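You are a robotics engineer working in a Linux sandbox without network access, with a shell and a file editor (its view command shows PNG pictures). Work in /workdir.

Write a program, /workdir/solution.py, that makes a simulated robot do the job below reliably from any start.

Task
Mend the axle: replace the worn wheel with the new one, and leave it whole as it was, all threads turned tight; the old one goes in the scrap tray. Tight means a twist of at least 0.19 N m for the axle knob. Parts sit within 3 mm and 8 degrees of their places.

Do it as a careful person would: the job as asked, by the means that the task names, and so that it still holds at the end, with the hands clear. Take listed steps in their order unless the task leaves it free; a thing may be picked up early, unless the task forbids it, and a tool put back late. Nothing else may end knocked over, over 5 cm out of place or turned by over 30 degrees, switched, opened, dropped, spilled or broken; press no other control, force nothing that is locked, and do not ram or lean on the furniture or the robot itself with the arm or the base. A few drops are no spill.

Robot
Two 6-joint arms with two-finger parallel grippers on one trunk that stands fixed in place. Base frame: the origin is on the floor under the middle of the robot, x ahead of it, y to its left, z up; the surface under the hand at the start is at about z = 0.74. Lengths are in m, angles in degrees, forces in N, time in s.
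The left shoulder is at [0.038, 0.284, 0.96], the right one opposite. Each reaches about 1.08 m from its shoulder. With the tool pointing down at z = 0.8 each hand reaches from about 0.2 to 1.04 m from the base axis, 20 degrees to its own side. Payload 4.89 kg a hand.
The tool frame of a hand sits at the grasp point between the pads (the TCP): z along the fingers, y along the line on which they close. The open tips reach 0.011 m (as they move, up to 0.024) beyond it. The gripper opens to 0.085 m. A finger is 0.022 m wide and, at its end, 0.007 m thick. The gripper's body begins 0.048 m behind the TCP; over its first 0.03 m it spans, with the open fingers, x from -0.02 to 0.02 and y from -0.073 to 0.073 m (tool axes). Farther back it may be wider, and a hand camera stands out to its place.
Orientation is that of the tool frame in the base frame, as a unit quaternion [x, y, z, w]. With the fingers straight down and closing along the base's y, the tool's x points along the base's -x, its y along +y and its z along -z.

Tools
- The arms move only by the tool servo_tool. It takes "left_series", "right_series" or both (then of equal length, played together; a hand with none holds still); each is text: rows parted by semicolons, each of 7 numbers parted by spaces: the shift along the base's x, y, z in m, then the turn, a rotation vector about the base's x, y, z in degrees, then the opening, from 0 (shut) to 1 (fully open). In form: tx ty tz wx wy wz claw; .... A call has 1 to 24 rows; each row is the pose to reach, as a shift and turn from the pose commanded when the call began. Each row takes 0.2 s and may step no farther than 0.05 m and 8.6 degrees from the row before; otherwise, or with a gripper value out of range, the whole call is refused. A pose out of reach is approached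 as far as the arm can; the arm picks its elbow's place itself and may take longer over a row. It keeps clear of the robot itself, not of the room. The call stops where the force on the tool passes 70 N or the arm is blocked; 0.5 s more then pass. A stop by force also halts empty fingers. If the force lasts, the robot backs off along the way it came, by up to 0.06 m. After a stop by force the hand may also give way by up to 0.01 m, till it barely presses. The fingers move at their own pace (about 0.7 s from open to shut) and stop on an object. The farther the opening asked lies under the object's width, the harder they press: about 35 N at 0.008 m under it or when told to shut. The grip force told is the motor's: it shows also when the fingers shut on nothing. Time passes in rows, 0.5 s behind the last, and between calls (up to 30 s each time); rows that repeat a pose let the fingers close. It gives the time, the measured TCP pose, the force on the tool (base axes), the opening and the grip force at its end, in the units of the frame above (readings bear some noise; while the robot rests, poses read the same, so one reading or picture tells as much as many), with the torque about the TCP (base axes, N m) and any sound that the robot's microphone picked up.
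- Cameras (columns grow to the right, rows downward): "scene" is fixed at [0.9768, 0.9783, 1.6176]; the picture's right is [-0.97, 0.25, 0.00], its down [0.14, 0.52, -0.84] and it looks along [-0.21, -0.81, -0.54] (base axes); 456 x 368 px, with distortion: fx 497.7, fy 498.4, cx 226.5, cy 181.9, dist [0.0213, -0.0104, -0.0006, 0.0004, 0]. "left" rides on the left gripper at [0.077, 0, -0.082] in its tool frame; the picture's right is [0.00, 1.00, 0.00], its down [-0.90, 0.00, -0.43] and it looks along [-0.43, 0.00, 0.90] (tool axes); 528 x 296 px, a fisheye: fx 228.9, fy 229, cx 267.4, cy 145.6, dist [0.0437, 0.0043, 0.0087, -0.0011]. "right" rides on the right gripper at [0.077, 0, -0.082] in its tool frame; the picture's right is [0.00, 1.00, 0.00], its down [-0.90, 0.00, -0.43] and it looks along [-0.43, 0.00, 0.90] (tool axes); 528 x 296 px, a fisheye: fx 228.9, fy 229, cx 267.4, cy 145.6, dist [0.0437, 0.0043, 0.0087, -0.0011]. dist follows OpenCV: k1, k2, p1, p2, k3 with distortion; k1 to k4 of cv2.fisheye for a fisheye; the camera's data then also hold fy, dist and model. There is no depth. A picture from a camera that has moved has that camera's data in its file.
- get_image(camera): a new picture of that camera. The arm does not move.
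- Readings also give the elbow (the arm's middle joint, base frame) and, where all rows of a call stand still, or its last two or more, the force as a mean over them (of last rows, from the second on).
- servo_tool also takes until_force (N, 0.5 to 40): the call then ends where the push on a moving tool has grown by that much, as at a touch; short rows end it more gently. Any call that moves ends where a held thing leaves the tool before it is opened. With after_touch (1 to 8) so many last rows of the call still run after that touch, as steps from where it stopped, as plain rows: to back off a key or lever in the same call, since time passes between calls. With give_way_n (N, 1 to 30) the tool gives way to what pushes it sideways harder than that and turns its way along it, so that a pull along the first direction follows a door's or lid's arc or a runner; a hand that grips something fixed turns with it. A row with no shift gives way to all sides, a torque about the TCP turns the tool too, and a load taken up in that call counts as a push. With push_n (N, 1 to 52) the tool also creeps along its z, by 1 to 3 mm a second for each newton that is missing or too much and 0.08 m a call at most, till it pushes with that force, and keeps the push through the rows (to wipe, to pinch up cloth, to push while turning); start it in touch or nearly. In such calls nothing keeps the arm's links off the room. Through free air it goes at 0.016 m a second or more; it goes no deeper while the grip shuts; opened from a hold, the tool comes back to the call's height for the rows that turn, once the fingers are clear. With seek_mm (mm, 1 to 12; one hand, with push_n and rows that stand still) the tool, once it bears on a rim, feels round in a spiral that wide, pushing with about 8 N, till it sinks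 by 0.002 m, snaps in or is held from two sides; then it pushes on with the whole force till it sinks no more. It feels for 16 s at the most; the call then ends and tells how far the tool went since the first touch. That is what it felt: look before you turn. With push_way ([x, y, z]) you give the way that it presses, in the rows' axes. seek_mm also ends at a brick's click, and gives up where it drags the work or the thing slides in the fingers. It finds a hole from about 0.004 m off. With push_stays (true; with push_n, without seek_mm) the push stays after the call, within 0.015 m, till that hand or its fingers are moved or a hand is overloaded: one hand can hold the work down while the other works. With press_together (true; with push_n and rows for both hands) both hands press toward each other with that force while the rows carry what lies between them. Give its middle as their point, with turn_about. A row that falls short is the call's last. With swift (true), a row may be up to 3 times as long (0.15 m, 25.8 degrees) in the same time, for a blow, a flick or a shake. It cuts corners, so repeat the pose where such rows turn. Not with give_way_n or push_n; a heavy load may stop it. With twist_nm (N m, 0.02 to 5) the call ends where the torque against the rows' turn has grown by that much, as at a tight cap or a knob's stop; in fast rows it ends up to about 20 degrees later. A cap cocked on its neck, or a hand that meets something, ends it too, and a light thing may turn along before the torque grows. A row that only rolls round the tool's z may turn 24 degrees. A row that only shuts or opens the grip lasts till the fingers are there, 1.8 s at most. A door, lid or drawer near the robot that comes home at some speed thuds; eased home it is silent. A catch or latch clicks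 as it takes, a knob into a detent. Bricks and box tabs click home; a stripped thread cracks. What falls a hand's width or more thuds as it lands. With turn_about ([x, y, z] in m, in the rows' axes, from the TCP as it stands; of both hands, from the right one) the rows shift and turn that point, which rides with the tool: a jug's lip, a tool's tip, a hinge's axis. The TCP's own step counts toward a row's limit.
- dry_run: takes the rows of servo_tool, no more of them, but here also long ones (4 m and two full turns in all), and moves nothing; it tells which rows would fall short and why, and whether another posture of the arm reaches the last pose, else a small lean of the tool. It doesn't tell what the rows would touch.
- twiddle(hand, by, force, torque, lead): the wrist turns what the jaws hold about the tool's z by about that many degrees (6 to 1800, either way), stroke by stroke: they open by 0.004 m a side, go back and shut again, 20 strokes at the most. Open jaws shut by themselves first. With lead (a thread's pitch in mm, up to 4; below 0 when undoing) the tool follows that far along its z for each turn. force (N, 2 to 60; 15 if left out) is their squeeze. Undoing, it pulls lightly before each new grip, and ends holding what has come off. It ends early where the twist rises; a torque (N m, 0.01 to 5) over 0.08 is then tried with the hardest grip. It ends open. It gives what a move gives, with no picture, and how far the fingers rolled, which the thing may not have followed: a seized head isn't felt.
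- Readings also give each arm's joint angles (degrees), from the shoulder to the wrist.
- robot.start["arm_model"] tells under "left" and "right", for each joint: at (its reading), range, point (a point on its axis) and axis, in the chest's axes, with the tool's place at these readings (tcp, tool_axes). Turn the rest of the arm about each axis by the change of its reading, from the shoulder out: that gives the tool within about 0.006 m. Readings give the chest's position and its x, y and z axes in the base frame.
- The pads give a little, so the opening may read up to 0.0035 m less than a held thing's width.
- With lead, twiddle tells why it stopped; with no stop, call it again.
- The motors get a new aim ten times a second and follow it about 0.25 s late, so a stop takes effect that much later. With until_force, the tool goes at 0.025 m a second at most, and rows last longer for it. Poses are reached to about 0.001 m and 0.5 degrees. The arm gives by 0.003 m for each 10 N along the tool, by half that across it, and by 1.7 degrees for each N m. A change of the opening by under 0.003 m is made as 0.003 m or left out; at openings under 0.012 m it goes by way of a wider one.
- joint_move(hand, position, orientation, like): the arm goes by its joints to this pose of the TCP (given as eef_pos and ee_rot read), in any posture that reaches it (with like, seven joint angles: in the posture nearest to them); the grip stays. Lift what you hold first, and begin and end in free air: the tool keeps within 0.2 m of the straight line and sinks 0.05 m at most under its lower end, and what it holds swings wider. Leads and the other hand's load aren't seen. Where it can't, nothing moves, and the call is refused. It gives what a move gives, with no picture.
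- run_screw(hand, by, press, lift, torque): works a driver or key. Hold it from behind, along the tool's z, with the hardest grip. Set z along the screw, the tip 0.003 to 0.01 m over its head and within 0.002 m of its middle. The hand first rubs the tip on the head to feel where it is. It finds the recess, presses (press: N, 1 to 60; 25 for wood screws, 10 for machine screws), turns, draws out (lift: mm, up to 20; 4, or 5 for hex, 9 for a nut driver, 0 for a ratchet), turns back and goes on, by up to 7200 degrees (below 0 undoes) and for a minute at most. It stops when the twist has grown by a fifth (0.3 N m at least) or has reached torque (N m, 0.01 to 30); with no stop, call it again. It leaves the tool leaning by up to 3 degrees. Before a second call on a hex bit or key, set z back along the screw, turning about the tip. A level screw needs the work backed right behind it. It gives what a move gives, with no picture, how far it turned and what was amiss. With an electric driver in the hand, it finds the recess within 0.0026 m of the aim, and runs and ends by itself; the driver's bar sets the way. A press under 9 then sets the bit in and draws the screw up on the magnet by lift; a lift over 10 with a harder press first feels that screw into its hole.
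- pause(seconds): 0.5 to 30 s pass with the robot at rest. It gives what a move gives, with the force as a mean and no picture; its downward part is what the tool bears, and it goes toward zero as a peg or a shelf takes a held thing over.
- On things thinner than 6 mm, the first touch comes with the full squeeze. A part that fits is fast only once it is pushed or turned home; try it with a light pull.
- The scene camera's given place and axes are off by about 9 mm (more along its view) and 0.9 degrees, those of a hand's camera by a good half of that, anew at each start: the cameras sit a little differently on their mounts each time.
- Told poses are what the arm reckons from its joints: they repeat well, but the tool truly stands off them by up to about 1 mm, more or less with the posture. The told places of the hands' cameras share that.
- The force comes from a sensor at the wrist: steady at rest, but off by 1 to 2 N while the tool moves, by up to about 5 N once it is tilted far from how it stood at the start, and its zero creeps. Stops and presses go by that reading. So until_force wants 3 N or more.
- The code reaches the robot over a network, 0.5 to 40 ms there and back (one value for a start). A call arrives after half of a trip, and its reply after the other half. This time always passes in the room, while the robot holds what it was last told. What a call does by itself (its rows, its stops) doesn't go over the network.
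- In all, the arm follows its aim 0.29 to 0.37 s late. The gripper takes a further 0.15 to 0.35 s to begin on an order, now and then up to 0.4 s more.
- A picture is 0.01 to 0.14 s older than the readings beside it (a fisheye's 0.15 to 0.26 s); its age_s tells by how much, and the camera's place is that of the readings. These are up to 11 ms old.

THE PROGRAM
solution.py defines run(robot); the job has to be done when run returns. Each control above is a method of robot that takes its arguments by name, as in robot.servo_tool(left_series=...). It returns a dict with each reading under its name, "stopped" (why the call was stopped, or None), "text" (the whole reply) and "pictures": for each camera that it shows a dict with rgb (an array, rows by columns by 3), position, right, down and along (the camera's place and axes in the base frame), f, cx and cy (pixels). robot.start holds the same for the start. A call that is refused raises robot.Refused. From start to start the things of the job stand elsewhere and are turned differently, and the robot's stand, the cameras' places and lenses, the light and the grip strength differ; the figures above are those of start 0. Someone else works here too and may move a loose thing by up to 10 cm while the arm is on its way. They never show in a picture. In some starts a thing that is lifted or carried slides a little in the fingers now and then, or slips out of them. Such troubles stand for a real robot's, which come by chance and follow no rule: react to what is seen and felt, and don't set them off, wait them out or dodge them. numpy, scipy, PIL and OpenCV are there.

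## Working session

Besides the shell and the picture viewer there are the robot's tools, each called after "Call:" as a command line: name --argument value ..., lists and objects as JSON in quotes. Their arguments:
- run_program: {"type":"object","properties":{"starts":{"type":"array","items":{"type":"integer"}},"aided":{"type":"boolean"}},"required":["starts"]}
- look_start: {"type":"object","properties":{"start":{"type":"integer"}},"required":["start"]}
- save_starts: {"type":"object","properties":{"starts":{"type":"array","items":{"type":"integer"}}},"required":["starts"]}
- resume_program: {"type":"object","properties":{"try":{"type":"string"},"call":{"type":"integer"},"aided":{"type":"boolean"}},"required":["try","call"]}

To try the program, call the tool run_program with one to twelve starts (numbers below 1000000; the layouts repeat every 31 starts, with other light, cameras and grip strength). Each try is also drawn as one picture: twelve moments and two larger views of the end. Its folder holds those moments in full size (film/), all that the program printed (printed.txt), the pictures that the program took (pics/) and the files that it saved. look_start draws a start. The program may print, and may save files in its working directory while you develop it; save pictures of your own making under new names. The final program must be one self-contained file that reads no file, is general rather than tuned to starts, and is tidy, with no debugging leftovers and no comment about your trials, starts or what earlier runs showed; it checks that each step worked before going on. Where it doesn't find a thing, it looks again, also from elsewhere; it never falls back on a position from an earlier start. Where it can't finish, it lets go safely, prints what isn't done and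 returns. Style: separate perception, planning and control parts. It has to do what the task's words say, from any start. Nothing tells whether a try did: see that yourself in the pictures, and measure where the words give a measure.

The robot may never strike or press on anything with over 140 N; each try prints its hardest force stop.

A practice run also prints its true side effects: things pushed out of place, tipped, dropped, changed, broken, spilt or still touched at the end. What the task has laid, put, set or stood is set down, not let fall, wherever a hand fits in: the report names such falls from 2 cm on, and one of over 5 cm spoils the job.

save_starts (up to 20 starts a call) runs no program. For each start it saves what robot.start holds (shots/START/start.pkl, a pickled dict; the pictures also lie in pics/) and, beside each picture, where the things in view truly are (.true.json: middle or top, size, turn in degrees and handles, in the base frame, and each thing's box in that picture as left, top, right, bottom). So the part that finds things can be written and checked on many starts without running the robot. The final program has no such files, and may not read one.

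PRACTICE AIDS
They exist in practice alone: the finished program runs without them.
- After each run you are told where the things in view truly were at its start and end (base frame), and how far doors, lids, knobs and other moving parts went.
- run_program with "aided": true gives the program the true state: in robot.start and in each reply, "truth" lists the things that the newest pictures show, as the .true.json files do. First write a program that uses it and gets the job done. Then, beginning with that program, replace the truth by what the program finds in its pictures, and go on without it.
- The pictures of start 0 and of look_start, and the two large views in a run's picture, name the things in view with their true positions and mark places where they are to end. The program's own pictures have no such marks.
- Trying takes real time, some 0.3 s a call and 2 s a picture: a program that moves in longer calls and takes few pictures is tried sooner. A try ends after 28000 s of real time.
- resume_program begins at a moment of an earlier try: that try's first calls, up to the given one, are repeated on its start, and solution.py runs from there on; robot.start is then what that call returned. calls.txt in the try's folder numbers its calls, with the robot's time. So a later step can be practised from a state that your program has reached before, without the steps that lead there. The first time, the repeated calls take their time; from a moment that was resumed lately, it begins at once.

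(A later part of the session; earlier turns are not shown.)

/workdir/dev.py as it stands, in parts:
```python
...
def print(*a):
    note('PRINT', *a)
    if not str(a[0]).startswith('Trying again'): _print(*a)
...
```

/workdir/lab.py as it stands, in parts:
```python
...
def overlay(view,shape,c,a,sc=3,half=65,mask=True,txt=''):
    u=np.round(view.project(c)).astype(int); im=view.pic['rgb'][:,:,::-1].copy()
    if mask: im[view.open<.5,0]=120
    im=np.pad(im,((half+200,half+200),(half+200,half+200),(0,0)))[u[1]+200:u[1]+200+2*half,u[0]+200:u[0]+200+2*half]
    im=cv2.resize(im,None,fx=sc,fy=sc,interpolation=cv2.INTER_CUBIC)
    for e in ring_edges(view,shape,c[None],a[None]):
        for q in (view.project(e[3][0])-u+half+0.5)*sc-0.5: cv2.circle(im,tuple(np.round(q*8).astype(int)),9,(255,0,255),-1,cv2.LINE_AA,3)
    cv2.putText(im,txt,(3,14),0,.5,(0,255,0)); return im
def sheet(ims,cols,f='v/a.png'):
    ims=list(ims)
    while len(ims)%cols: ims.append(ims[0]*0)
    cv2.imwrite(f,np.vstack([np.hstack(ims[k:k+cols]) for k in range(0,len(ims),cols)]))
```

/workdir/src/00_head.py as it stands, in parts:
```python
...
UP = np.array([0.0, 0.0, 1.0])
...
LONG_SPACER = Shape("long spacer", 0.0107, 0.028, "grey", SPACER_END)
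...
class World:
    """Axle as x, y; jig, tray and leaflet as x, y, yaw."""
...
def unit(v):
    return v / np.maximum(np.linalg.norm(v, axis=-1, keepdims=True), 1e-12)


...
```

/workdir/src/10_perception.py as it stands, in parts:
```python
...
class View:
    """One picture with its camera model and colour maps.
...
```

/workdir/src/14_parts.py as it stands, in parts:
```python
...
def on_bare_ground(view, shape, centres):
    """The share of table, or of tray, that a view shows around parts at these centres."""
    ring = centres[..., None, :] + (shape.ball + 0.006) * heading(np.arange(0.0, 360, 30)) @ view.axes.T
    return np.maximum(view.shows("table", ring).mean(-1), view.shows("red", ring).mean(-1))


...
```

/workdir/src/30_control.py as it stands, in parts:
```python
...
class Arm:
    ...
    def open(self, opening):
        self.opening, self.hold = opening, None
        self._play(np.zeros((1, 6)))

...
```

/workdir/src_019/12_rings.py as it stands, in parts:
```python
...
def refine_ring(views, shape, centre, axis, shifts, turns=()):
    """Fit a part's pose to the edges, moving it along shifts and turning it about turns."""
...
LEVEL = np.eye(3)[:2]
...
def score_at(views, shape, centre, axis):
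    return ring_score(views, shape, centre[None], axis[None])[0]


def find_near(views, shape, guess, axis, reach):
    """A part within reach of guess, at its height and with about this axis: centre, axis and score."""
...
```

```bash
cd /workdir && cat src/20_planning.py src/22_moves.py
```

```text
# ======================================================================================
# Planning
# ======================================================================================
# A pose is (x, y, z, yaw, pitch) of the TCP. The jaws always close along a level line. At
# pitch 0 the fingers point down; at a positive pitch they lean toward the yaw's heading,
# with the camera on their underside.

FULL_OPENING = 0.085
FINGER_HALF = 0.011
CAMERA = np.array([0.077, 0, -0.082])
SLANT = 35.0        # the pitch at which the axle passes the palm
TIP_GAP = 0.002     # between the fingertips and whatever the gripped part stands on
JAW_PLAY = 0.020    # how much wider than a part the jaws open to take it
LEAFLET_BERTH = 0.02
AMPLE = 0.022       # a clearance beyond which more is no better
HOVER = 0.05        # from how high over a grip the hand comes straight down
YAWS = np.arange(-180.0, 180, 7.5)


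def tool_axes(poses):
    """Rotation matrices (..., 3, 3) of the tool."""
    poses = np.asarray(poses, float)
    ahead, left = heading(poses[..., 3]), heading(poses[..., 3] + 90)
    pitch = np.radians(poses[..., 4:5])
    z = np.sin(pitch) * ahead - np.cos(pitch) * UP
    return np.stack([np.cross(left, z), left, z], -1)


def shifted(pose, shift):
    return pose + np.r_[shift, 0, 0]


def tip_reach(opening):
    """How far the fingertips reach beyond the TCP: they swing forward as they close."""
    return np.sqrt(0.0575 ** 2 - (opening / 2 - 0.0055) ** 2) - 0.033


def hand_balls(opening):
    """Balls (x, y, z, radius) in tool axes that cover the hand; the fingers' come first."""
    tip, y = tip_reach(opening), opening / 2
    finger = [(x, y + 0.004, tip - 0.005, 0.005) for x in (-0.006, 0.006)]
    finger += [(x, y + 0.006, tip - 0.017, 0.007) for x in (-0.005, 0.005)]
    finger += [(0, y + 0.010, tip - 0.033, 0.014), (0, y + 0.016, tip - 0.052, 0.018),
               (0, 0.04 + 0.45 * y, -0.06, 0.019), (0, 0.02, -0.068, 0.022), (0, 0.045, -0.085, 0.022)]
    finger = np.array(finger)
    body = [(0, 0, -0.105, 0.045), (0, 0, -0.145, 0.047), (-0.052, 0, -0.118, 0.03),
            (0.083, 0, -0.094, 0.025), (0.055, 0, -0.112, 0.016)]
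    return np.vstack([finger, finger * [1, -1, 1, 1], body])


FINGER_BALLS = 18


def fingertip_drop(shape, pitch):
    """How far under the TCP the lowest corner of the fingertips is when they grip a part."""
    return FINGER_HALF * abs(np.sin(np.radians(pitch))) + tip_reach(shape.width) * np.cos(np.radians(pitch))


def good_grip(shape, pitch):
    """Where the middle of an upright part lies in tool axes when it is well gripped at this pitch."""
    sin, cos = np.sin(np.radians(abs(pitch))), np.cos(np.radians(pitch))
    ahead = np.sign(pitch) * (tip_reach(shape.width) * sin - FINGER_HALF * cos + 0.003)
    up = shape.height / 2 - TIP_GAP - fingertip_drop(shape, pitch)
    return np.array([ahead, 0, up]) @ tool_axes([0, 0, 0, 0, pitch])


def clear_opening(shape, place):
    """The opening at which the jaws pass a part at its place."""
    return shape.width + (0.007 if place == "tray" else JAW_PLAY)


def poses_around(point, inside, yaws, pitch):
    """For each yaw, the pose at which a point lies at inside, in tool axes."""
    poses = grid([0.0], [0.0], [0.0], np.atleast_1d(yaws), [pitch])
    poses[:, :3] = point - tool_axes(poses) @ inside
    return poses


def line(start, end):
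    """Poses close together from start to end; both may be stacks of poses."""
    change = np.abs(end - start).reshape(-1, 5).max(0)
    return np.linspace(start, end, int(max(np.linalg.norm(change[:3]) / 0.012, change[3:].max() / 5)) + 2)


class Linkage:
    """Inverse kinematics of one arm in its elbow-up posture."""

    def __init__(self, start, side):
        model = start["arm_model"][side]
        point = np.array(model["point"]) + start["chest position"]
        normal = np.array(model["axis"][1])
        flat = point - np.outer(point @ normal, normal)
        self.base = point[0]
        self.home = np.array([0.45, 1.3 * self.base[1], NOMINAL_TABLE + 0.41, 0, 0])
        self.upper, self.fore = np.linalg.norm(flat[[3, 4]] - flat[[1, 3]], axis=1)
        self.wrist = abs((point[6] - point[5]) @ model["axis"][5])
        self.shoulder_offset, self.wrist_offset = (point[[1, 5]] - self.base) @ normal
        self.tool = (np.array(model["tcp"]) - model["point"][5]) @ np.array(model["tool_axes"][2])

    def bearing(self, point):
        """The heading of the arm's plane with the wrist at this point."""
        d = point - self.base
        distance = np.maximum(np.hypot(d[..., 0], d[..., 1]), 0.15)
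        return np.degrees(np.arctan2(d[..., 1], d[..., 0]) - np.arcsin(self.wrist_offset / distance))

    def unwound(self, poses):
        """The same poses with each yaw written within half a turn of the arm's own heading."""
        poses = np.array(poses, float)
        middle = self.bearing(poses[..., :3] - self.tool * tool_axes(poses)[..., 2])
        poses[..., 3] = middle + (poses[..., 3] - middle + 180) % 360 - 180
        return poses

    def balls(self, poses, hand):
        """For poses (N, 5): the reach to spare and the balls of the hand and the arm."""
        centres = poses[:, None, :3] + np.einsum("nij,kj->nki", tool_axes(poses), hand[:, :3])
        radii = np.broadcast_to(hand[:, 3:], centres[..., :1].shape)
        spare, arm = self._solve(poses)
        return spare, np.concatenate([np.concatenate([centres, radii], -1), arm], 1)

    def _solve(self, poses):
        axes = tool_axes(poses)
        z = axes[..., 2]
        wrist = poses[:, :3] - self.tool * z
        bearing = self.bearing(wrist)
        out, normal = heading(bearing), heading(bearing + 90)
        link = unit(np.cross(z, normal))
        corner = wrist - self.wrist * link
        r, h = ((corner - self.base) * out).sum(1), corner[:, 2] - self.base[2]
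        stretch = np.hypot(r, h)
        lean = np.arctan2(h, r) + np.arccos(np.clip(
            (self.upper ** 2 + stretch ** 2 - self.fore ** 2) / (2 * self.upper * stretch), -1, 1))
        elbow = self.base + self.upper * (np.cos(lean)[:, None] * out + np.sin(lean)[:, None] * UP)
        joint = corner - self.wrist_offset * normal
        spare = np.min([4 * (self.upper + self.fore - 0.003 - stretch), r - 0.25,
                        0.93 - np.abs((z * normal).sum(1)),
                        np.arccos(np.clip((axes[..., 0] * link).sum(1), -1, 1)) - np.radians(12)], 0)
        inward = self.shoulder_offset * normal
        capsules = ((self.base + inward, elbow + inward, 0.07, 4),
                    (elbow, joint, 0.05, 10),
                    (joint + 0.15 * (joint - corner), corner, 0.055, 4),
                    (corner - 0.02 * link, wrist + 0.02 * link, 0.055, 4),
                    (wrist - 0.02 * z, wrist + 0.06 * z, 0.05, 3))
        balls = [lift(np.linspace(a, b, n, axis=1), radius) for a, b, radius, n in capsules]
        return spare, np.concatenate(balls, 1)


@dataclass
class Hold:
    """A part in the jaws: its middle and its axis in tool axes, and the pitch at which it is set down."""
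    part: Part
    middle: np.ndarray
    top: np.ndarray
    pitch: float

    def centre(self, pose):
        return pose[:3] + tool_axes(pose) @ self.middle

    def axis(self, pose):
        return tool_axes(pose) @ self.top

    @property
    def resting_axis(self):
        return self.axis([0, 0, 0, 0, self.pitch])

    @property
    def resting_height(self):
        return middle_height(self.part.shape, self.resting_axis)


class Room:
    """Clearance of one arm's poses among the things of the world.

    beside holds the other arm's balls. hold is a part that is carried; target is a part that
    the hand is meant to touch, and at_axle says that it is meant to straddle the axle.
    """

    def __init__(self, world, linkage, beside, opening, hold=None, target=None, at_axle=False):
        self.world, self.linkage, self.at_axle = world, linkage, at_axle
        self.beside = beside[beside[:, 3] > 0.02]
        self.hand = hand_balls(opening)
        if hold is not None:
            self.hand = np.vstack([self.hand, np.r_[hold.middle, hold.part.shape.ball]])
        self.parts = world.loose_parts(but=target) + [p for p in world.parts if p.place == "axle" and not at_axle]

    def clearance(self, poses):
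        """The least gap or reach to spare at each pose (..., 5)."""
        world = self.world
        spare, balls = self.linkage.balls(poses.reshape(-1, 5), self.hand)
        points, radii = balls[..., :3], balls[..., 3]
        over_table = points[..., 2] - world.table
        over_table[:, :FINGER_BALLS] += 0.03
        gaps = [over_table, jig_distance(points, world)]
        if world.leaflet is not None:
            gaps.append(leaflet_distance(points, world) - LEAFLET_BERTH)
        if world.tray is not None:
            gaps.append(tray_distance(points, world, hollow=True))
        if not self.at_axle:
            gaps.append(cylinder_distance(points, world.on_axle(AXLE_TIP / 2), UP, AXLE_RADIUS, AXLE_TIP))
        gaps += [cylinder_distance(points, p.centre, p.axis, p.shape.radius, p.shape.height) for p in self.parts]
        near = box_distance(self.beside[:, :3], points.min((0, 1)), points.max((0, 1))) < 0.25
        gaps += [np.linalg.norm(points - ball[:3], axis=-1) - ball[3] - 0.02 for ball in self.beside[near]]
        return np.minimum(spare, (np.min(gaps, 0) - radii).min(1)).reshape(poses.shape[:-1])

    def best(self, poses, rise, least):
        """Of poses that are reached straight down from rise above, the best; None if none has the least clearance."""
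        poses = self.linkage.unwound(poses)
        poses = poses[self.clearance(poses) >= least]
        if not len(poses):
            return None
        gaps = self.clearance(line(poses, shifted(poses, rise * UP))).min(0)
        wrung = np.abs(poses[:, 3] - self.linkage.bearing(poses[:, :3]))
        best = (np.minimum(gaps, AMPLE) - 1e-5 * wrung).argmax()
        return poses[best] if gaps[best] >= least else None

    def route(self, start, goal):
        """Poses to pass on the way from start to goal, the goal last; None if there is no way."""
        ends = np.array([start, goal])
        tight = self.clearance(ends) - 0.003

        def free(poses):
            away = np.linalg.norm(poses[:, None, :3] - ends[:, :3], axis=-1)
            return self.clearance(poses) >= np.minimum((tight + 0.08 * away).min(1), AMPLE)

        if free(line(start, goal)).all():
            return [goal]
        random = np.random.default_rng(0)
        corners = np.vstack([ends, self.linkage.home])
        strewn = random.dirichlet([0.4, 0.4, 0.3], 1500) @ corners
        strewn += random.uniform([-0.15, -0.15, 0, -50, -15], [0.15, 0.15, 0.25, 50, 15], strewn.shape)
        strewn[:, 4] = np.clip(strewn[:, 4], corners[:, 4].min(), corners[:, 4].max())
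        raised = [np.r_[pose[:2], ends[:, 2].max() + rise, pose[3:]] for rise in (0.01, 0.06, 0.15) for pose in ends]
        path = join_trees(start, goal, np.vstack([raised, strewn]), free)
        return None if path is None else shortened(shortened(path[::-1], free)[::-1], free)[1:]


def join_trees(start, goal, aims, free):
    """Grow a tree of free ways from either end toward the aims until the two meet; the way found, or None."""
    def grow(tree, aim):
        way = min(tree, key=lambda way: np.linalg.norm((way[-1] - aim) * [1, 1, 1, 0.001, 0.001]))
        poses = line(way[-1], aim)
        reached = np.append(free(poses), False).argmin()
        tree += [way + [poses[k]] for k in range(reached - 1, 0, -6)[::-1]]
        return (tree[-1] if reached > 1 else way), reached == len(poses)

    trees = [[start]], [[goal]]
    for aim, first in product(aims, (0, 1)):
        way, _ = grow(trees[first], aim)
        back, met = grow(trees[1 - first], way[-1])
        if met:
            return (way + back[::-1])[::1 - 2 * first]
    return None


def shortened(path, free):
    """The same way with its corners cut wherever that is free."""
    poses = np.vstack([line(a, b)[:0:-3][::-1] for a, b in zip(path, path[1:])])
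    short, passed = [path[0]], -1
    while passed < len(poses) - 1:
        reachable = (k for k in range(len(poses) - 1, passed, -1) if free(line(short[-1], poses[k])).all())
        passed = next(reachable, passed + 1)
        short.append(poses[passed])
    return short


@dataclass
class Move:
    """One arm grips a part at pose and takes it to place; spot is where, if that is the table."""
    side: str
    pose: np.ndarray
    hold: Hold
    place: str = None
    spot: np.ndarray = None


class Planner:
    """Chooses arms, grips, viewpoints and resting places. The arm that is not at work is at home."""

    def __init__(self, world, start):
        self.world = world
        self.linkages = {side: Linkage(start, side) for side in ("left", "right")}
        self.sides = list(self.linkages)    # the arm that works at the axle comes first
        self.spots = np.empty((0, 3))

    def other(self, side):
        return self.sides[1 - self.sides.index(side)]

    def room(self, side, opening, **options):
        other = self.linkages[self.other(side)]
        beside = other.balls(other.home[None], hand_balls(FULL_OPENING))[1][0]
        return Room(self.world, self.linkages[side], beside, opening, **options)

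    def choose_main_arm(self):
        """Put the arm first that can turn the knob farthest at one go; of two equals, the nearer one."""
        def merit(side):
            return np.ptp(self.stroke(side)), -np.linalg.norm(self.linkages[side].base[:2] - self.world.axle)

        self.sides = sorted(self.sides, key=merit, reverse=True)

    def rise(self, place, centre, shape):
        """How far over its grip the hand is clear of a part's place."""
        if place == "axle":
            return self.world.table + AXLE_TIP + 0.035 - (centre[2] - shape.height / 2)
        return HOVER + (0.02 if place == "tray" else 0)

    @staticmethod
    def axle_pitches(part):
        if part.shape is KNOB:
            return (0.0,)
        return (0.0, SLANT) if AXLE_TIP - part.seat < 0.05 else (SLANT,)

    def grip(self, side, part, pitch, least, yaws=YAWS):
        """The best grip for setting a part down at this pitch; None if none has the least clearance.

        At pitch 0 the part stays as it is. At the others a part that lies or leans is set
        down upright, and one that is upside down is set on its rim.
        """
        shape, axis = part.shape, part.axis
        overturned = axis[2] < -0.4
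        lean = 0.0 if part.upright else np.sign(pitch) * (np.degrees(np.arccos(axis[2])) - 90 * overturned)
        if abs(axis[2]) < 0.99:
            either_way = pitch == 0 or abs(axis[2]) < 0.1 and not shape.boss
            yaws = np.degrees(np.arctan2(axis[1], axis[0])) + 180 * ((pitch < 0) + np.arange(1 + either_way))
        poses = poses_around(part.centre, good_grip(shape, pitch), yaws, pitch - lean)
        lowest = part.centre[2] - middle_height(shape, axis) + TIP_GAP + fingertip_drop(shape, pitch - lean)
        poses[:, 2] = np.maximum(poses[:, 2], lowest)
        room = self.room(side, clear_opening(shape, part.place), target=part, at_axle=part.place == "axle")
        pose = room.best(poses, self.rise(part.place, part.centre, shape), least)
        if pose is None:
            return None
        ends_upright = part.upright or pitch != 0 and not overturned
        top = UP @ tool_axes([0, 0, 0, 0, pitch]) if ends_upright else axis @ tool_axes(pose)
        return Move(side, pose, Hold(part, (part.centre - pose[:3]) @ tool_axes(pose), top, pitch))

    def grips(self, part, least):
        """The ways to take a part, the preferred first."""
        if part.place == "axle":
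            options = product(self.sides, self.axle_pitches(part))
        elif part.upright:
            options = product(self.sides, (0.0, SLANT, 20.0, -SLANT, -55.0))
        else:
            options = [*product(self.sides, (SLANT, 41.0, -49.0, -55.0)), *product(self.sides, (0.0,))]
        return list(filter(None, (self.grip(side, part, pitch, least) for side, pitch in options)))

    def release(self, side, hold, place, spot=None):
        """The pose at which a held part comes to rest at its place, or None."""
        world, shape = self.world, hold.part.shape
        if place == "axle":
            centres = [world.seated_centre(hold.part)]
        elif place == "tray":
            centres = placed(grid([0, -0.02, 0.02], [0, -0.012, 0.012], [shape.height / 2]),
                             world.tray, world.table + TRAY_FLOOR)
        else:
            centres = [spot + hold.resting_height * UP]
        room = self.room(side, clear_opening(shape, place), target=hold.part, at_axle=place == "axle")
        poses = np.vstack([poses_around(centre, hold.middle, YAWS, hold.pitch) for centre in centres])
        return room.best(poses, self.rise(place, centres[0], shape), 0.002 if place == "tray" else 0.012)

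    def direct_move(self, grips, goal):
        """The first of the grips with which a part goes to goal at one go, or None."""
        for move in grips:
            if goal == "axle" and move.hold.pitch not in self.axle_pitches(move.hold.part):
                continue
            if move.hold.resting_axis[2] > 0.99 and self.release(move.side, move.hold, goal) is not None:
                return replace(move, place=goal)
        return None

    def goes_on(self, hold, pose, goal):
        """Whether a part that is set down with the hand at pose can be taken on toward goal from there."""
        rested = replace(hold.part, place="table", centre=hold.centre(pose), axis=hold.axis(pose))
        others = [part for part in self.world.parts if part is not hold.part]
        outlook = copy(self)
        outlook.world = replace(self.world, parts=others + [rested])
        if not rested.upright:
            return any(move.hold.pitch for move in outlook.grips(rested, 0.01))
        return outlook.direct_move(outlook.grips(rested, 0.015), goal) is not None

    def move_aside(self, grips, goal):
        """The grip and the free spot of the table from which a part best goes on to goal, or None."""
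        world, spots, part = self.world, self.spots, grips[0].hold.part
        room = [np.linalg.norm(spots[:, :2] - other.centre[:2], axis=1) - other.shape.radius
                for other in world.loose_parts(but=part)] + [tray_distance(spots, world), jig_distance(spots, world)]
        goal = "axle" if goal == "table" else goal
        aim = lift(world.axle if goal == "axle" else (world.axle + world.tray[:2]) / 2, world.table)
        cost = np.linalg.norm(spots - aim, axis=1)
        if world.leaflet is not None:
            room.append(leaflet_distance(spots, world))
            cost += 0.3 * (leaflet_distance(np.linspace(spots, aim, 30), world).min(0) < 0.02)
        room = np.min(room, 0)
        cost += 3 * np.maximum(0.085 - room, 0)
        costs = [cost + 0.03 * rank + 0.1 * (move.side != grips[0].side)
                 + np.maximum(np.linalg.norm(spots - self.linkages[move.side].base, axis=1) - 0.75, 0)
                 for rank, move in enumerate(grips)]
        for rank, index in zip(*np.unravel_index(np.argsort(costs, axis=None), np.shape(costs))):
            move = grips[rank]
            pose = self.release(move.side, move.hold, "table", spots[index]) if room[index] > 0.05 else None
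            if pose is not None and self.goes_on(move.hold, pose, goal):
                return replace(move, place="table", spot=spots[index])
        return None

    def strike_spot(self, spot):
        self.spots = self.spots[np.linalg.norm(self.spots - spot, axis=1) > 0.06]

    def next_move(self, part, goal):
        """The move that takes a part to goal, or else to a spot of the table on its way there."""
        for grips in filter(None, (self.grips(part, least) for least in (0.008, -0.002))):
            move = goal != "table" and self.direct_move(grips, goal) or self.move_aside(grips, goal)
            if move is not None:
                return move
        raise Mishap(f"no arm has a way to move the {part.shape.name}")

    def viewpoints(self, side, point, insides, pitches, least):
        """Free poses from which the hand's camera sees a point, having it at one of insides in tool axes."""
        poses = np.vstack([poses_around(point, np.array(inside), YAWS[::2], pitch)
                           for inside, pitch in product(insides, pitches)])
        poses = self.linkages[side].unwound(poses)
        poses = poses[self.room(side, FULL_OPENING).clearance(poses) > least]
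        return poses[in_sight(poses[:, :3] + tool_axes(poses) @ CAMERA, point, self.world)]

    def calibration_poses(self, side, point, count):
        """The viewpoints of a point that together tell the most about the camera's mount."""
        poses = self.viewpoints(side, point, ((0, 0, 0.065), (0.04, 0.06, 0.15), (0.04, -0.06, 0.15)), (0, 30), 0.03)
        if len(poses) < count:
            raise OutOfReach("there is no room to look from several sides")
        rows = [sight_rows(axes, (point - pose[:3]) @ axes - CAMERA)[1] for pose, axes in zip(poses, tool_axes(poses))]
        gains = np.einsum("nki,nkj->nij", rows, rows)
        known, chosen = np.eye(9), []
        for _ in range(count):
            chosen.append(np.linalg.slogdet(known + gains)[1].argmax())
            known = known + gains[chosen[-1]]
        return sorted(poses[chosen], key=lambda pose: pose[3])

    def stroke(self, side):
        """The least and the greatest yaw of the longest free roll at the knob; equal if there is none."""
        point = self.world.on_axle(KNOB_TOP + THREAD_LENGTH)
        yaws = self.linkages[side].bearing(point) + span(160, 5)
        room = self.room(side, KNOB.width + JAW_PLAY, at_axle=True)
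        free = room.clearance(grid(*point[:, None], yaws, [0.0])) > 0.012
        runs = np.split(np.arange(len(yaws)), np.flatnonzero(np.diff(free)) + 1)
        run = max(runs, key=lambda indices: free[indices].sum())
        return yaws[run[[0, -1]]] if free.any() else np.zeros(2)
```

```bash
cd /workdir && ls runs/027_start218 runs/027_start218/pics | head -150; cat runs/027_start218/printed.txt; cut -c1-200 runs/027_start218/calls.txt | tail -70; grep -n calibrated runs/028_start218/notes.txt
```

```text
runs/027_start218:
calls.txt
film
film.png
pics
printed.txt
solution.py

runs/027_start218/pics:
000_left.json
000_left.png
000_right.json
000_right.png
000_scene.json
000_scene.png
007_right.json
007_right.png
011_right.json
011_right.png
020_right.json
020_right.png
024_right.json
024_right.png
027_right.json
027_right.png
031_right.json
031_right.png
034_right.json
034_right.png
038_right.json
038_right.png
045_left.json
045_left.png
048_left.json
048_left.png
052_left.json
052_left.png
055_left.json
055_left.png
058_left.json
058_left.png
062_left.json
062_left.png
066_left.json
066_left.png
069_left.json
069_left.png
073_left.json
073_left.png
131_right.json
131_right.png
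147_right.json
147_right.png
163_right.json
163_right.png
178_right.json
178_right.png
194_right.json
194_right.png
211_left.json
211_left.png
219_left.json
219_left.png
228_left.json
228_left.png
238_left.json
238_left.png
243_right.json
243_right.png
248_right.json
248_right.png
252_right.json
252_right.png
256_right.json
256_right.png
259_right.json
259_right.png
264_right.json
264_right.png
267_right.json
267_right.png
271_right.json
271_right.png
274_right.json
274_right.png
279_right.json
279_right.png
282_right.json
282_right.png
285_right.json
285_right.png
290_left.json
290_left.png
295_left.json
295_left.png
298_left.json
298_left.png
301_left.json
301_left.png
304_left.json
304_left.png
309_left.json
309_left.png
312_left.json
312_left.png
313_scene.json
313_scene.png
316_left.json
316_left.png
319_left.json
319_left.png
322_left.json
322_left.png
325_left.json
325_left.png
329_left.json
329_left.png
333_left.json
333_left.png
336_left.json
336_left.png
340_left.json
340_left.png
343_left.json
343_left.png
346_left.json
346_left.png
349_left.json
349_left.png
353_left.json
353_left.png
356_left.json
356_left.png
360_right.json
360_right.png
364_right.json
364_right.png
367_right.json
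367_right.png
371_right.json
371_right.png
374_right.json
374_right.png
377_right.json
377_right.png
380_right.json
380_right.png
383_right.json
383_right.png
386_right.json
Trying again: the long spacer is not where it was
Trying again: the long spacer is not where it was
Trying again: the long spacer is not where it was
Trying again: the long spacer is not where it was
Stopped at putting the axle together: the long spacer is nowhere to be seen. Not done: putting the axle together, tightening the knob, checking the tray.
470 864.9 s servo_tool
471 868.8 s servo_tool
472 869.8 s pause
473 869.8 s get_image
474 873.1 s servo_tool
475 874.1 s pause
476 874.1 s get_image
477 879.9 s servo_tool
478 881.1 s servo_tool
479 882.1 s pause
480 882.1 s get_image
481 884.7 s servo_tool
482 885.8 s pause
483 885.8 s get_image
484 889.5 s servo_tool
485 890.5 s pause
486 890.5 s get_image
487 894.1 s servo_tool
488 895.1 s pause
489 895.1 s get_image
490 900.6 s servo_tool
491 902.0 s servo_tool
492 905.2 s servo_tool
493 906.3 s pause
494 906.3 s get_image
495 912.0 s servo_tool
496 913.3 s servo_tool
497 914.3 s pause
498 914.3 s get_image
499 920.0 s servo_tool
500 924.0 s servo_tool
501 925.0 s pause
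502 925.1 s get_image
503 930.8 s servo_tool
504 931.8 s servo_tool
505 933.3 s servo_tool
506 934.3 s pause
507 934.3 s get_image
508 937.0 s servo_tool
509 941.4 s servo_tool
510 942.4 s pause
511 942.4 s get_image
512 946.5 s servo_tool
513 947.6 s pause
514 947.6 s get_image
515 955.3 s servo_tool
516 956.1 s servo_tool
517 957.8 s servo_tool
518 958.8 s pause
519 958.8 s get_image
520 964.0 s servo_tool
521 964.9 s servo_tool
522 965.9 s pause
523 965.9 s get_image
524 970.5 s servo_tool
525 971.5 s pause
526 971.5 s get_image
527 975.8 s servo_tool
528 976.8 s pause
529 976.8 s get_image
530 981.1 s servo_tool
531 982.2 s pause
532 982.2 s get_image
533 987.4 s servo_tool
534 990.0 s servo_tool
535 991.0 s pause
536 991.1 s get_image
537 993.1 s servo_tool
538 996.0 s servo_tool
539 997.8 s servo_tool
5:  30    52 calibrated right [-2.952 -3.199 5.123 3.821 4.841 5.843] [0.851 -0.2006 0.9176] 0.3622
6:  49    84 calibrated left [4.287 -3.281 4.717 -1.108 1.017 2.334] [0.8499 -0.2011 0.9179] 0.1346
```

```bash
cd /workdir && cat lab.py | head -80; cat runs/027_start218/pics/243_right.json; ls runs/027_start218/pics | grep png | tr '\n' ' '; cat rp.py | head -40; cat dev.py
```

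```text
import pickle,glob,time,sys
exec(''.join(open(f).read() for f in sorted(glob.glob('src/[012]*.py'))))
np.set_printoptions(precision=4,suppress=True,linewidth=200)
SH={s.name:s for s in (WHEEL,WORN_WHEEL,SHORT_SPACER,LONG_SPACER,KNOB)}
def mkview(a):
    v=View(a[1],a[2],a[3]); v.pic=a[1]; return v
def mkworld(d):
    return World(**{k:v for k,v in d.items() if k!='parts'},parts=[mkpart(p) for p in d['parts']])
def mkpart(p): return Part(SH[p['shape']],p['seat'],p['place'],p['centre'],p['axis'])
def got(run,name): return [g for g in pickle.load(open(glob.glob(f'runs/{run}*/got.pkl')[0],'rb')) if g[0]==name]
def overlay(view,shape,c,a,sc=3,half=65,mask=True,txt=''):
    u=np.round(view.project(c)).astype(int); im=view.pic['rgb'][:,:,::-1].copy()
    if mask: im[view.open<.5,0]=120
    im=np.pad(im,((half+200,half+200),(half+200,half+200),(0,0)))[u[1]+200:u[1]+200+2*half,u[0]+200:u[0]+200+2*half]
    im=cv2.resize(im,None,fx=sc,fy=sc,interpolation=cv2.INTER_CUBIC)
    for e in ring_edges(view,shape,c[None],a[None]):
        for q in (view.project(e[3][0])-u+half+0.5)*sc-0.5: cv2.circle(im,tuple(np.round(q*8).astype(int)),9,(255,0,255),-1,cv2.LINE_AA,3)
    cv2.putText(im,txt,(3,14),0,.5,(0,255,0)); return im
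def sheet(ims,cols,f='v/a.png'):
    ims=list(ims)
    while len(ims)%cols: ims.append(ims[0]*0)
    cv2.imwrite(f,np.vstack([np.hstack(ims[k:k+cols]) for k in range(0,len(ims),cols)]))
{"position": [0.7435, 0.0504, 0.8416], "right": [0.8658, 0.5003, -0.0031], "down": [0.2464, -0.421, 0.873], "along": [0.4355, -0.7565, -0.4878], "f": 228.9, "cx": 267.4, "cy": 145.6, "fy": 229.0, "dist": [0.0437, 0.0043, 0.0087, -0.0011], "model": "fisheye", "age_s": 0.212}000_left.png 000_right.png 000_scene.png 007_right.png 011_right.png 020_right.png 024_right.png 027_right.png 031_right.png 034_right.png 038_right.png 045_left.png 048_left.png 052_left.png 055_left.png 058_left.png 062_left.png 066_left.png 069_left.png 073_left.png 131_right.png 147_right.png 163_right.png 178_right.png 194_right.png 211_left.png 219_left.png 228_left.png 238_left.png 243_right.png 248_right.png 252_right.png 256_right.png 259_right.png 264_right.png 267_right.png 271_right.png 274_right.png 279_right.png 282_right.png 285_right.png 290_left.png 295_left.png 298_left.png 301_left.png 304_left.png 309_left.png 312_left.png 313_scene.png 316_left.png 319_left.png 322_left.png 325_left.png 329_left.png 333_left.png 336_left.png 340_left.png 343_left.png 346_left.png 349_left.png 353_left.png 356_left.png 360_right.png 364_right.png 367_right.png 371_right.png 374_right.png 377_right.png 380_right.png 383_right.png 386_right.png 389_right.png 394_right.png 397_right.png 400_right.png 403_right.png 408_left.png 413_left.png 417_left.png 422_left.png 426_left.png 430_left.png 434_left.png 437_left.png 440_left.png 445_left.png 448_left.png 451_left.png 454_left.png 457_left.png 461_left.png 464_left.png 465_scene.png 468_left.png 471_left.png 474_left.png 477_left.png 480_left.png 484_left.png 487_left.png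 490_left.png 494_left.png 497_left.png 500_left.png 504_right.png 508_right.png 511_right.png 514_right.png 517_right.png 522_right.png 525_right.png 529_right.png 532_right.png 535_right.png 538_right.png 543_left.png 548_left.png 552_left.png 557_left.png 561_left.png 564_left.png 569_left.png 574_left.png 577_left.png 580_left.png 583_left.png 587_left.png """replay a run offline with its own solution.py; collect the arguments of chosen functions"""
import pickle,sys,io,contextlib,copy
def replay(run,hooks=(),upto=None,quiet=True,src=None):
    ns={'__name__':'sol'}; import types,sys
    m=types.ModuleType('sol'); sys.modules['sol']=m; ns=m.__dict__
    exec(src or open(f'runs/{run}/solution.py').read(),ns)
    old=pickle.load(open(f'runs/{run}/log.pkl','rb')); got=[]
    V=ns['View']; init=V.__init__
    def vinit(s,p,mount=None,fingers=None): init(s,p,mount,fingers); s.raw=(p,fingers); 
    V.__init__=vinit
    rem=V.remount
    def vrem(s,mount): rem(s,mount); s.mnt=mount
    V.remount=vrem
    def plain(a):
        if isinstance(a,V): return ('view',a.raw[0],a.mnt,a.raw[1])
        if isinstance(a,list): return [plain(x) for x in a]
        if isinstance(a,ns['Shape']): return a.name
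        if isinstance(a,ns['World']): return {k:copy.deepcopy(v) for k,v in vars(a).items() if k!='parts'}|{'parts':[plain(p) for p in a.parts]}
        if isinstance(a,ns['Part']): return dict(shape=a.shape.name,seat=a.seat,place=a.place,centre=a.centre.copy(),axis=a.axis.copy())
        return copy.deepcopy(a)
    for h in hooks:
        def wrap(f,h=h):
            def g(*a,**k):
                args=[plain(x) for x in a]; r=f(*a,**k); got.append((h,ns['_T'][1],args,copy.deepcopy(r))); return r
            return g
        ns[h]=wrap(ns[h])
    r=ns['_Recorder'](None,old,upto or len(old)-1)
    with contextlib.redirect_stdout(io.StringIO() if quiet else sys.stdout):
        try: ns['_run'](r)
        except AttributeError as e:
            if 'NoneType' not in str(e): raise
    return got
if __name__=='__main__':
    for run in sys.argv[1:]:
        got=replay(run,('find_slide','find_tray','find_near','find_strays','find_any_way_up','identify'))
        pickle.dump(got,open(f'runs/{run}/got.pkl','wb')); print(run,len(got))


# ---- development wrapper: records replies, and replays those of an earlier try before a resume
import pickle as _pickle, os as _os, time as _time, traceback as _traceback
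np.set_printoptions(precision=4, suppress=True, linewidth=200)
_T = [0.0, 0]
def _fmt(a):
    if isinstance(a, (float, np.floating)): return '%.4g' % a
    if isinstance(a, np.ndarray): return '[' + ' '.join('%.4g' % round(float(v), 4) for v in a.ravel()) + ']'
    if isinstance(a, (list, tuple)): return '(' + ', '.join(map(_fmt, a)) + ')'
    return str(a)[:150]
_NOTES = []
def note(*a): _NOTES.append(' '.join(['%4d %5.0f' % (_T[1], _T[0]), *map(_fmt, a)]))
_print = print
def print(*a):
    note('PRINT', *a)
    if not str(a[0]).startswith('Trying again'): _print(*a)
class _Recorder:
    def __init__(s, robot, old=None, upto=0):
        s.robot = robot; s.Refused = getattr(robot, 'Refused', ValueError); s.old = old; s.upto = upto
        s.start = old[0][2] if old else robot.start; s.log = [('start', {}, s.start)]
    def __getattr__(s, name):
        def call(**kw):
            n = len(s.log)
            if n <= s.upto:
                assert s.old[n][0] == name, ('replay differs', n, name, s.old[n][:2])
                r = s.old[n][2]
            else:
                r = getattr(s.robot, name)(**kw)
            s.log.append((name, kw, r)); _T[0] = r.get('t', _T[0]); _T[1] = n
            return r
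        return call
_run = run
def run(robot):
    old = _pickle.load(open(RESUME[0], 'rb')) if RESUME else None
    r = _Recorder(robot, old, RESUME[1] if RESUME else 0); t0 = _time.time()
    try: _run(r)
    except Exception: _traceback.print_exc(); _print(_traceback.format_exc())
    finally:
        open('notes.txt', 'w').write('\n'.join(_NOTES) + '\n')
        _pickle.dump(r.log, open('log.pkl', 'wb')); print('real %.0f s, sim %.0f s, calls %d' % (_time.time() - t0, _T[0], _T[1]))
```

```bash
cd /workdir && mkdir -p v && python3 - <<'E'
import cv2,numpy as np,glob
fs=sorted(glob.glob('runs/027_start218/pics/*.png'))
fs=[f for f in fs if 520<int(f.split('/')[-1][:3])<600 or 200<int(f.split('/')[-1][:3])<0]
fs=[f for f in sorted(glob.glob('runs/027_start218/pics/*.png')) if 238<=int(f.split('/')[-1][:3])<=312]
ims=[]
for f in fs[:20]:
    im=cv2.imread(f); im=cv2.resize(im,(440,247)); cv2.putText(im,f.split('/')[-1],(5,15),0,.5,(0,255,0)); ims.append(im)
while len(ims)%4: ims.append(ims[0]*0)
cv2.imwrite('v/a.png',np.vstack([np.hstack(ims[k:k+4]) for k in range(0,len(ims),4)]))
E
grep -c . runs/027_start218/calls.txt; ls runs/027_start218/pics | wc -l; grep get_image runs/027_start218/calls.txt | wc -l
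```

```text
539
254
124
```

View /workdir/v/a.png

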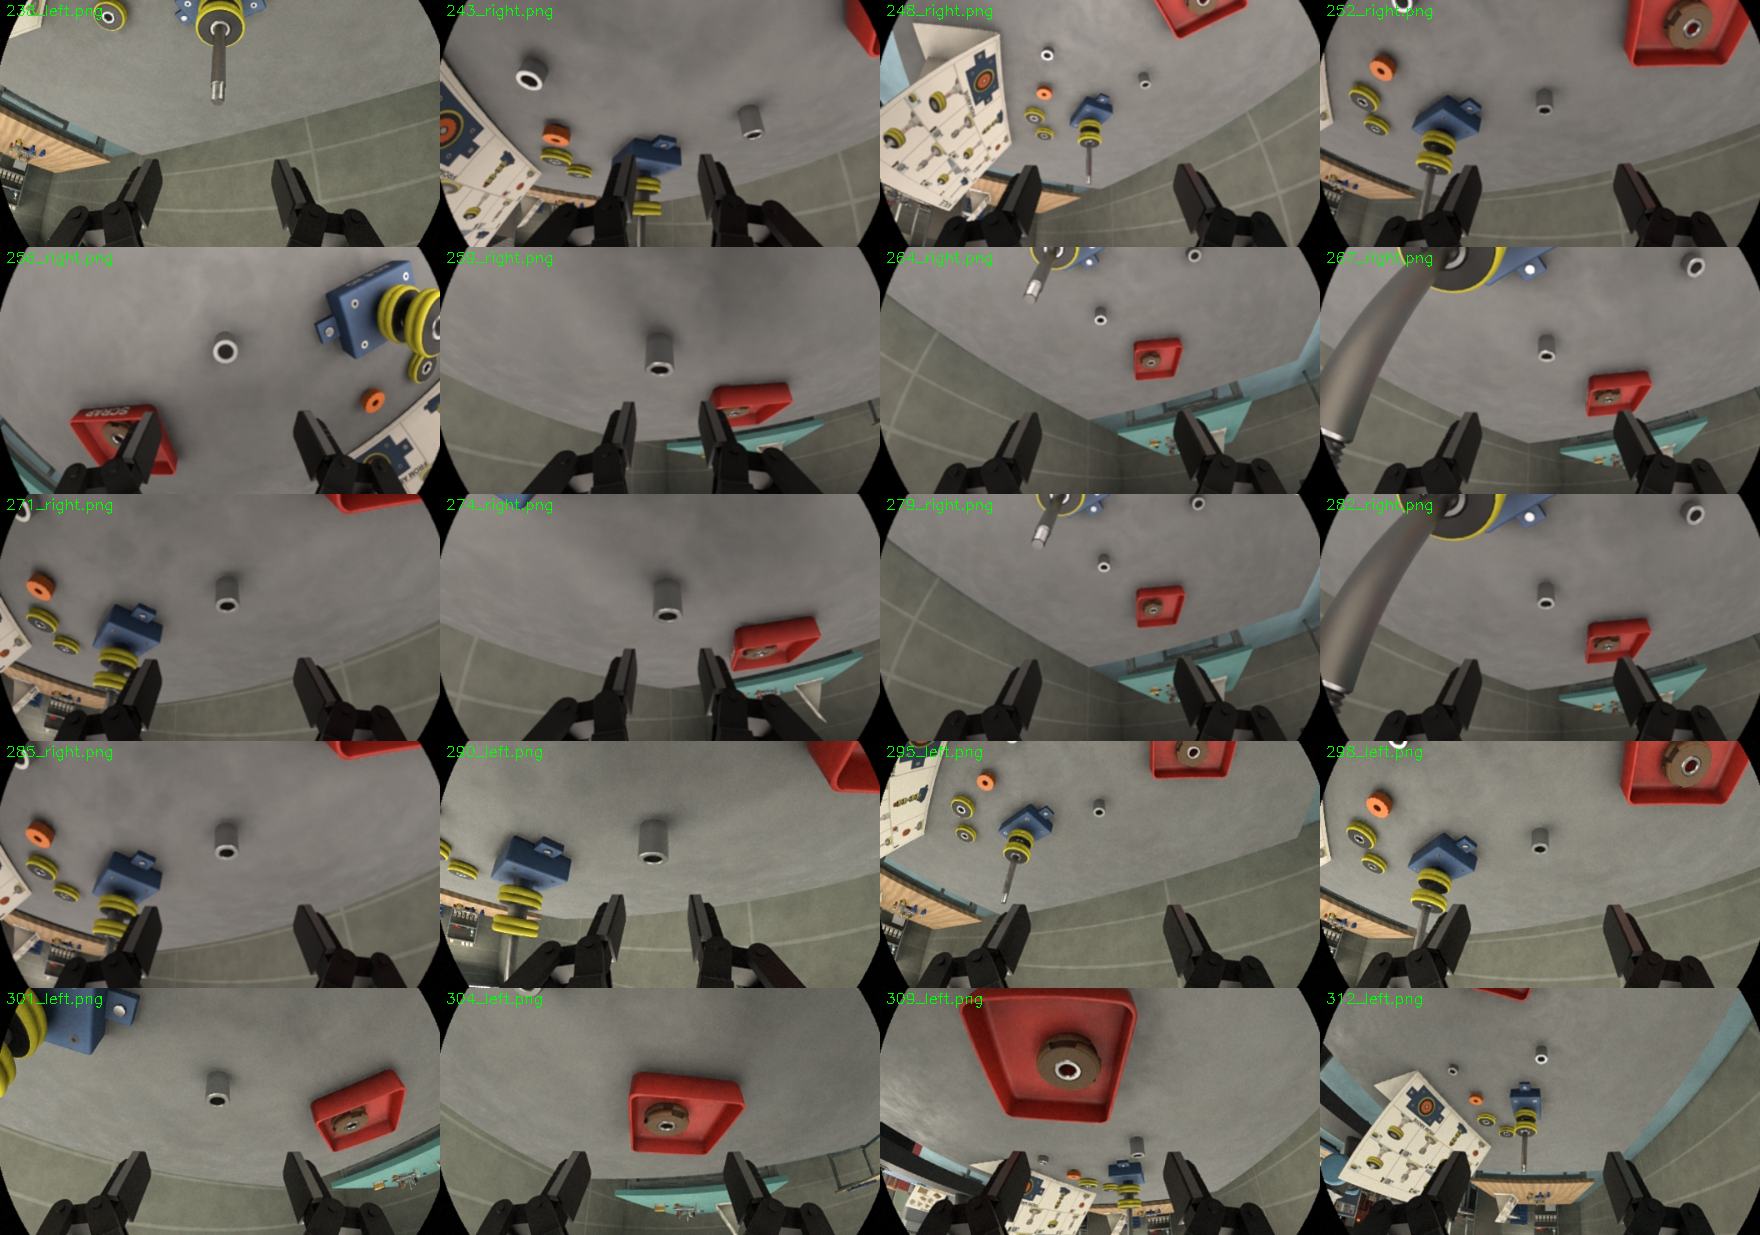

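```bash
cd /workdir && cat > t_218.py <<'E'
exec(open('lab.py').read())
import json
def note(*a): pass
M={'right':np.array([-2.952,-3.199,5.123,3.821,4.841,5.843])/1000,'left':np.array([4.287,-3.281,4.717,-1.108,1.017,2.334])/1000}
def load(n,run='027_start218'):
    f=glob.glob(f'runs/{run}/pics/{n:03d}_*.png')[0]; p=json.load(open(f[:-4]+'.json')); p['rgb']=cv2.imread(f)[:,:,::-1].copy()
    v=View(p,M.get(f.split('_')[-1][:-4])); v.pic=p; return v
T=np.array([0.889,-0.039,0.754])
w=World(axle=np.array([.851,-.2006]),jig=np.array([.851,-.2006,0]),table=0.74)
if __name__=='__main__':
    ims=[]
    for n in (243,248,252,256,259,264,267,271,274,279,282,285,290,295,298,301):
        v=load(n)
        c,a,s=find_near([v],LONG_SPACER,T,UP,0.018)
        c2,a2=refine_ring([v],LONG_SPACER,T,UP,LEVEL,UP)
        el=np.degrees(np.arcsin(unit(v.position-T)[2]))
        print(n,(c-T)*1000,'%.2f'%s,'| local',(c2-T)*1000,'%.2f'%score_at([v],LONG_SPACER,c2,a2),'elev %.0f'%el,'d %.3f'%np.linalg.norm(v.position-T), 'bare %.2f'%on_bare_ground(v,LONG_SPACER,c))
        ims.append(overlay(v,LONG_SPACER,c,a,sc=4,half=40,txt=f'{n} {s:.2f}'))
    sheet(ims,4)
E
python3 t_218.py
```

```text
243 [-1.1995 -0.2023  0.    ] 0.68 | local [-1.1709 -0.2155  0.    ] 0.68 elev 26 d 0.189 bare 1.00
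248 [-2.6547  1.1516  0.    ] 0.72 | local [-2.6462  1.167   0.    ] 0.72 elev 46 d 0.386 bare 1.00
252 [-1.6825  0.1836  0.    ] 0.65 | local [-1.6562  0.1864  0.    ] 0.65 elev 41 d 0.241 bare 1.00
256 [ 0.5948 -1.376   0.    ] 0.92 | local [ 0.5948 -1.3759  0.    ] 0.92 elev 71 d 0.174 bare 1.00
259 [-0.0646 -1.7287  0.    ] 0.66 | local [ 0.0576 -1.5104  0.    ] 0.66 elev 34 d 0.147 bare 1.00
264 [ 0.3901 -2.2246  0.    ] 0.92 | local [ 0.3942 -2.233   0.    ] 0.92 elev 51 d 0.357 bare 1.00
267 [ 0.1989 -2.0152  0.    ] 0.84 | local [ 0.1988 -2.015   0.    ] 0.84 elev 41 d 0.240 bare 1.00
271 [-0.2296  0.1414  0.    ] 0.73 | local [-0.2296  0.1414  0.    ] 0.73 elev 41 d 0.173 bare 1.00
274 [ 0.1066 -2.0669  0.    ] 0.61 | local [ 0.2595 -1.6903  0.    ] 0.61 elev 34 d 0.145 bare 1.00
279 [ 0.4001 -2.4091  0.    ] 0.93 | local [ 0.408  -2.3917  0.    ] 0.93 elev 51 d 0.357 bare 1.00
282 [ 0.117  -2.1399  0.    ] 0.83 | local [ 0.1292 -2.1203  0.    ] 0.83 elev 41 d 0.240 bare 1.00
285 [-0.2726 -0.0927  0.    ] 0.74 | local [-0.2726 -0.0927  0.    ] 0.74 elev 41 d 0.173 bare 1.00
290 [-1.0479 -1.7174  0.    ] 0.68 | local [-1.1204 -1.651   0.    ] 0.68 elev 30 d 0.141 bare 1.00
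295 [-0.7245 -1.3585  0.    ] 0.78 | local [-0.6969 -1.3622  0.    ] 0.79 elev 51 d 0.356 bare 1.00
298 [-1.2564 -1.4511  0.    ] 0.68 | local [-1.2262 -1.4472  0.    ] 0.68 elev 41 d 0.239 bare 1.00
301 [-0.9232 -2.5743  0.    ] 0.63 | local [-0.9619 -2.4781  0.    ] 0.63 elev 40 d 0.177 bare 1.00
```

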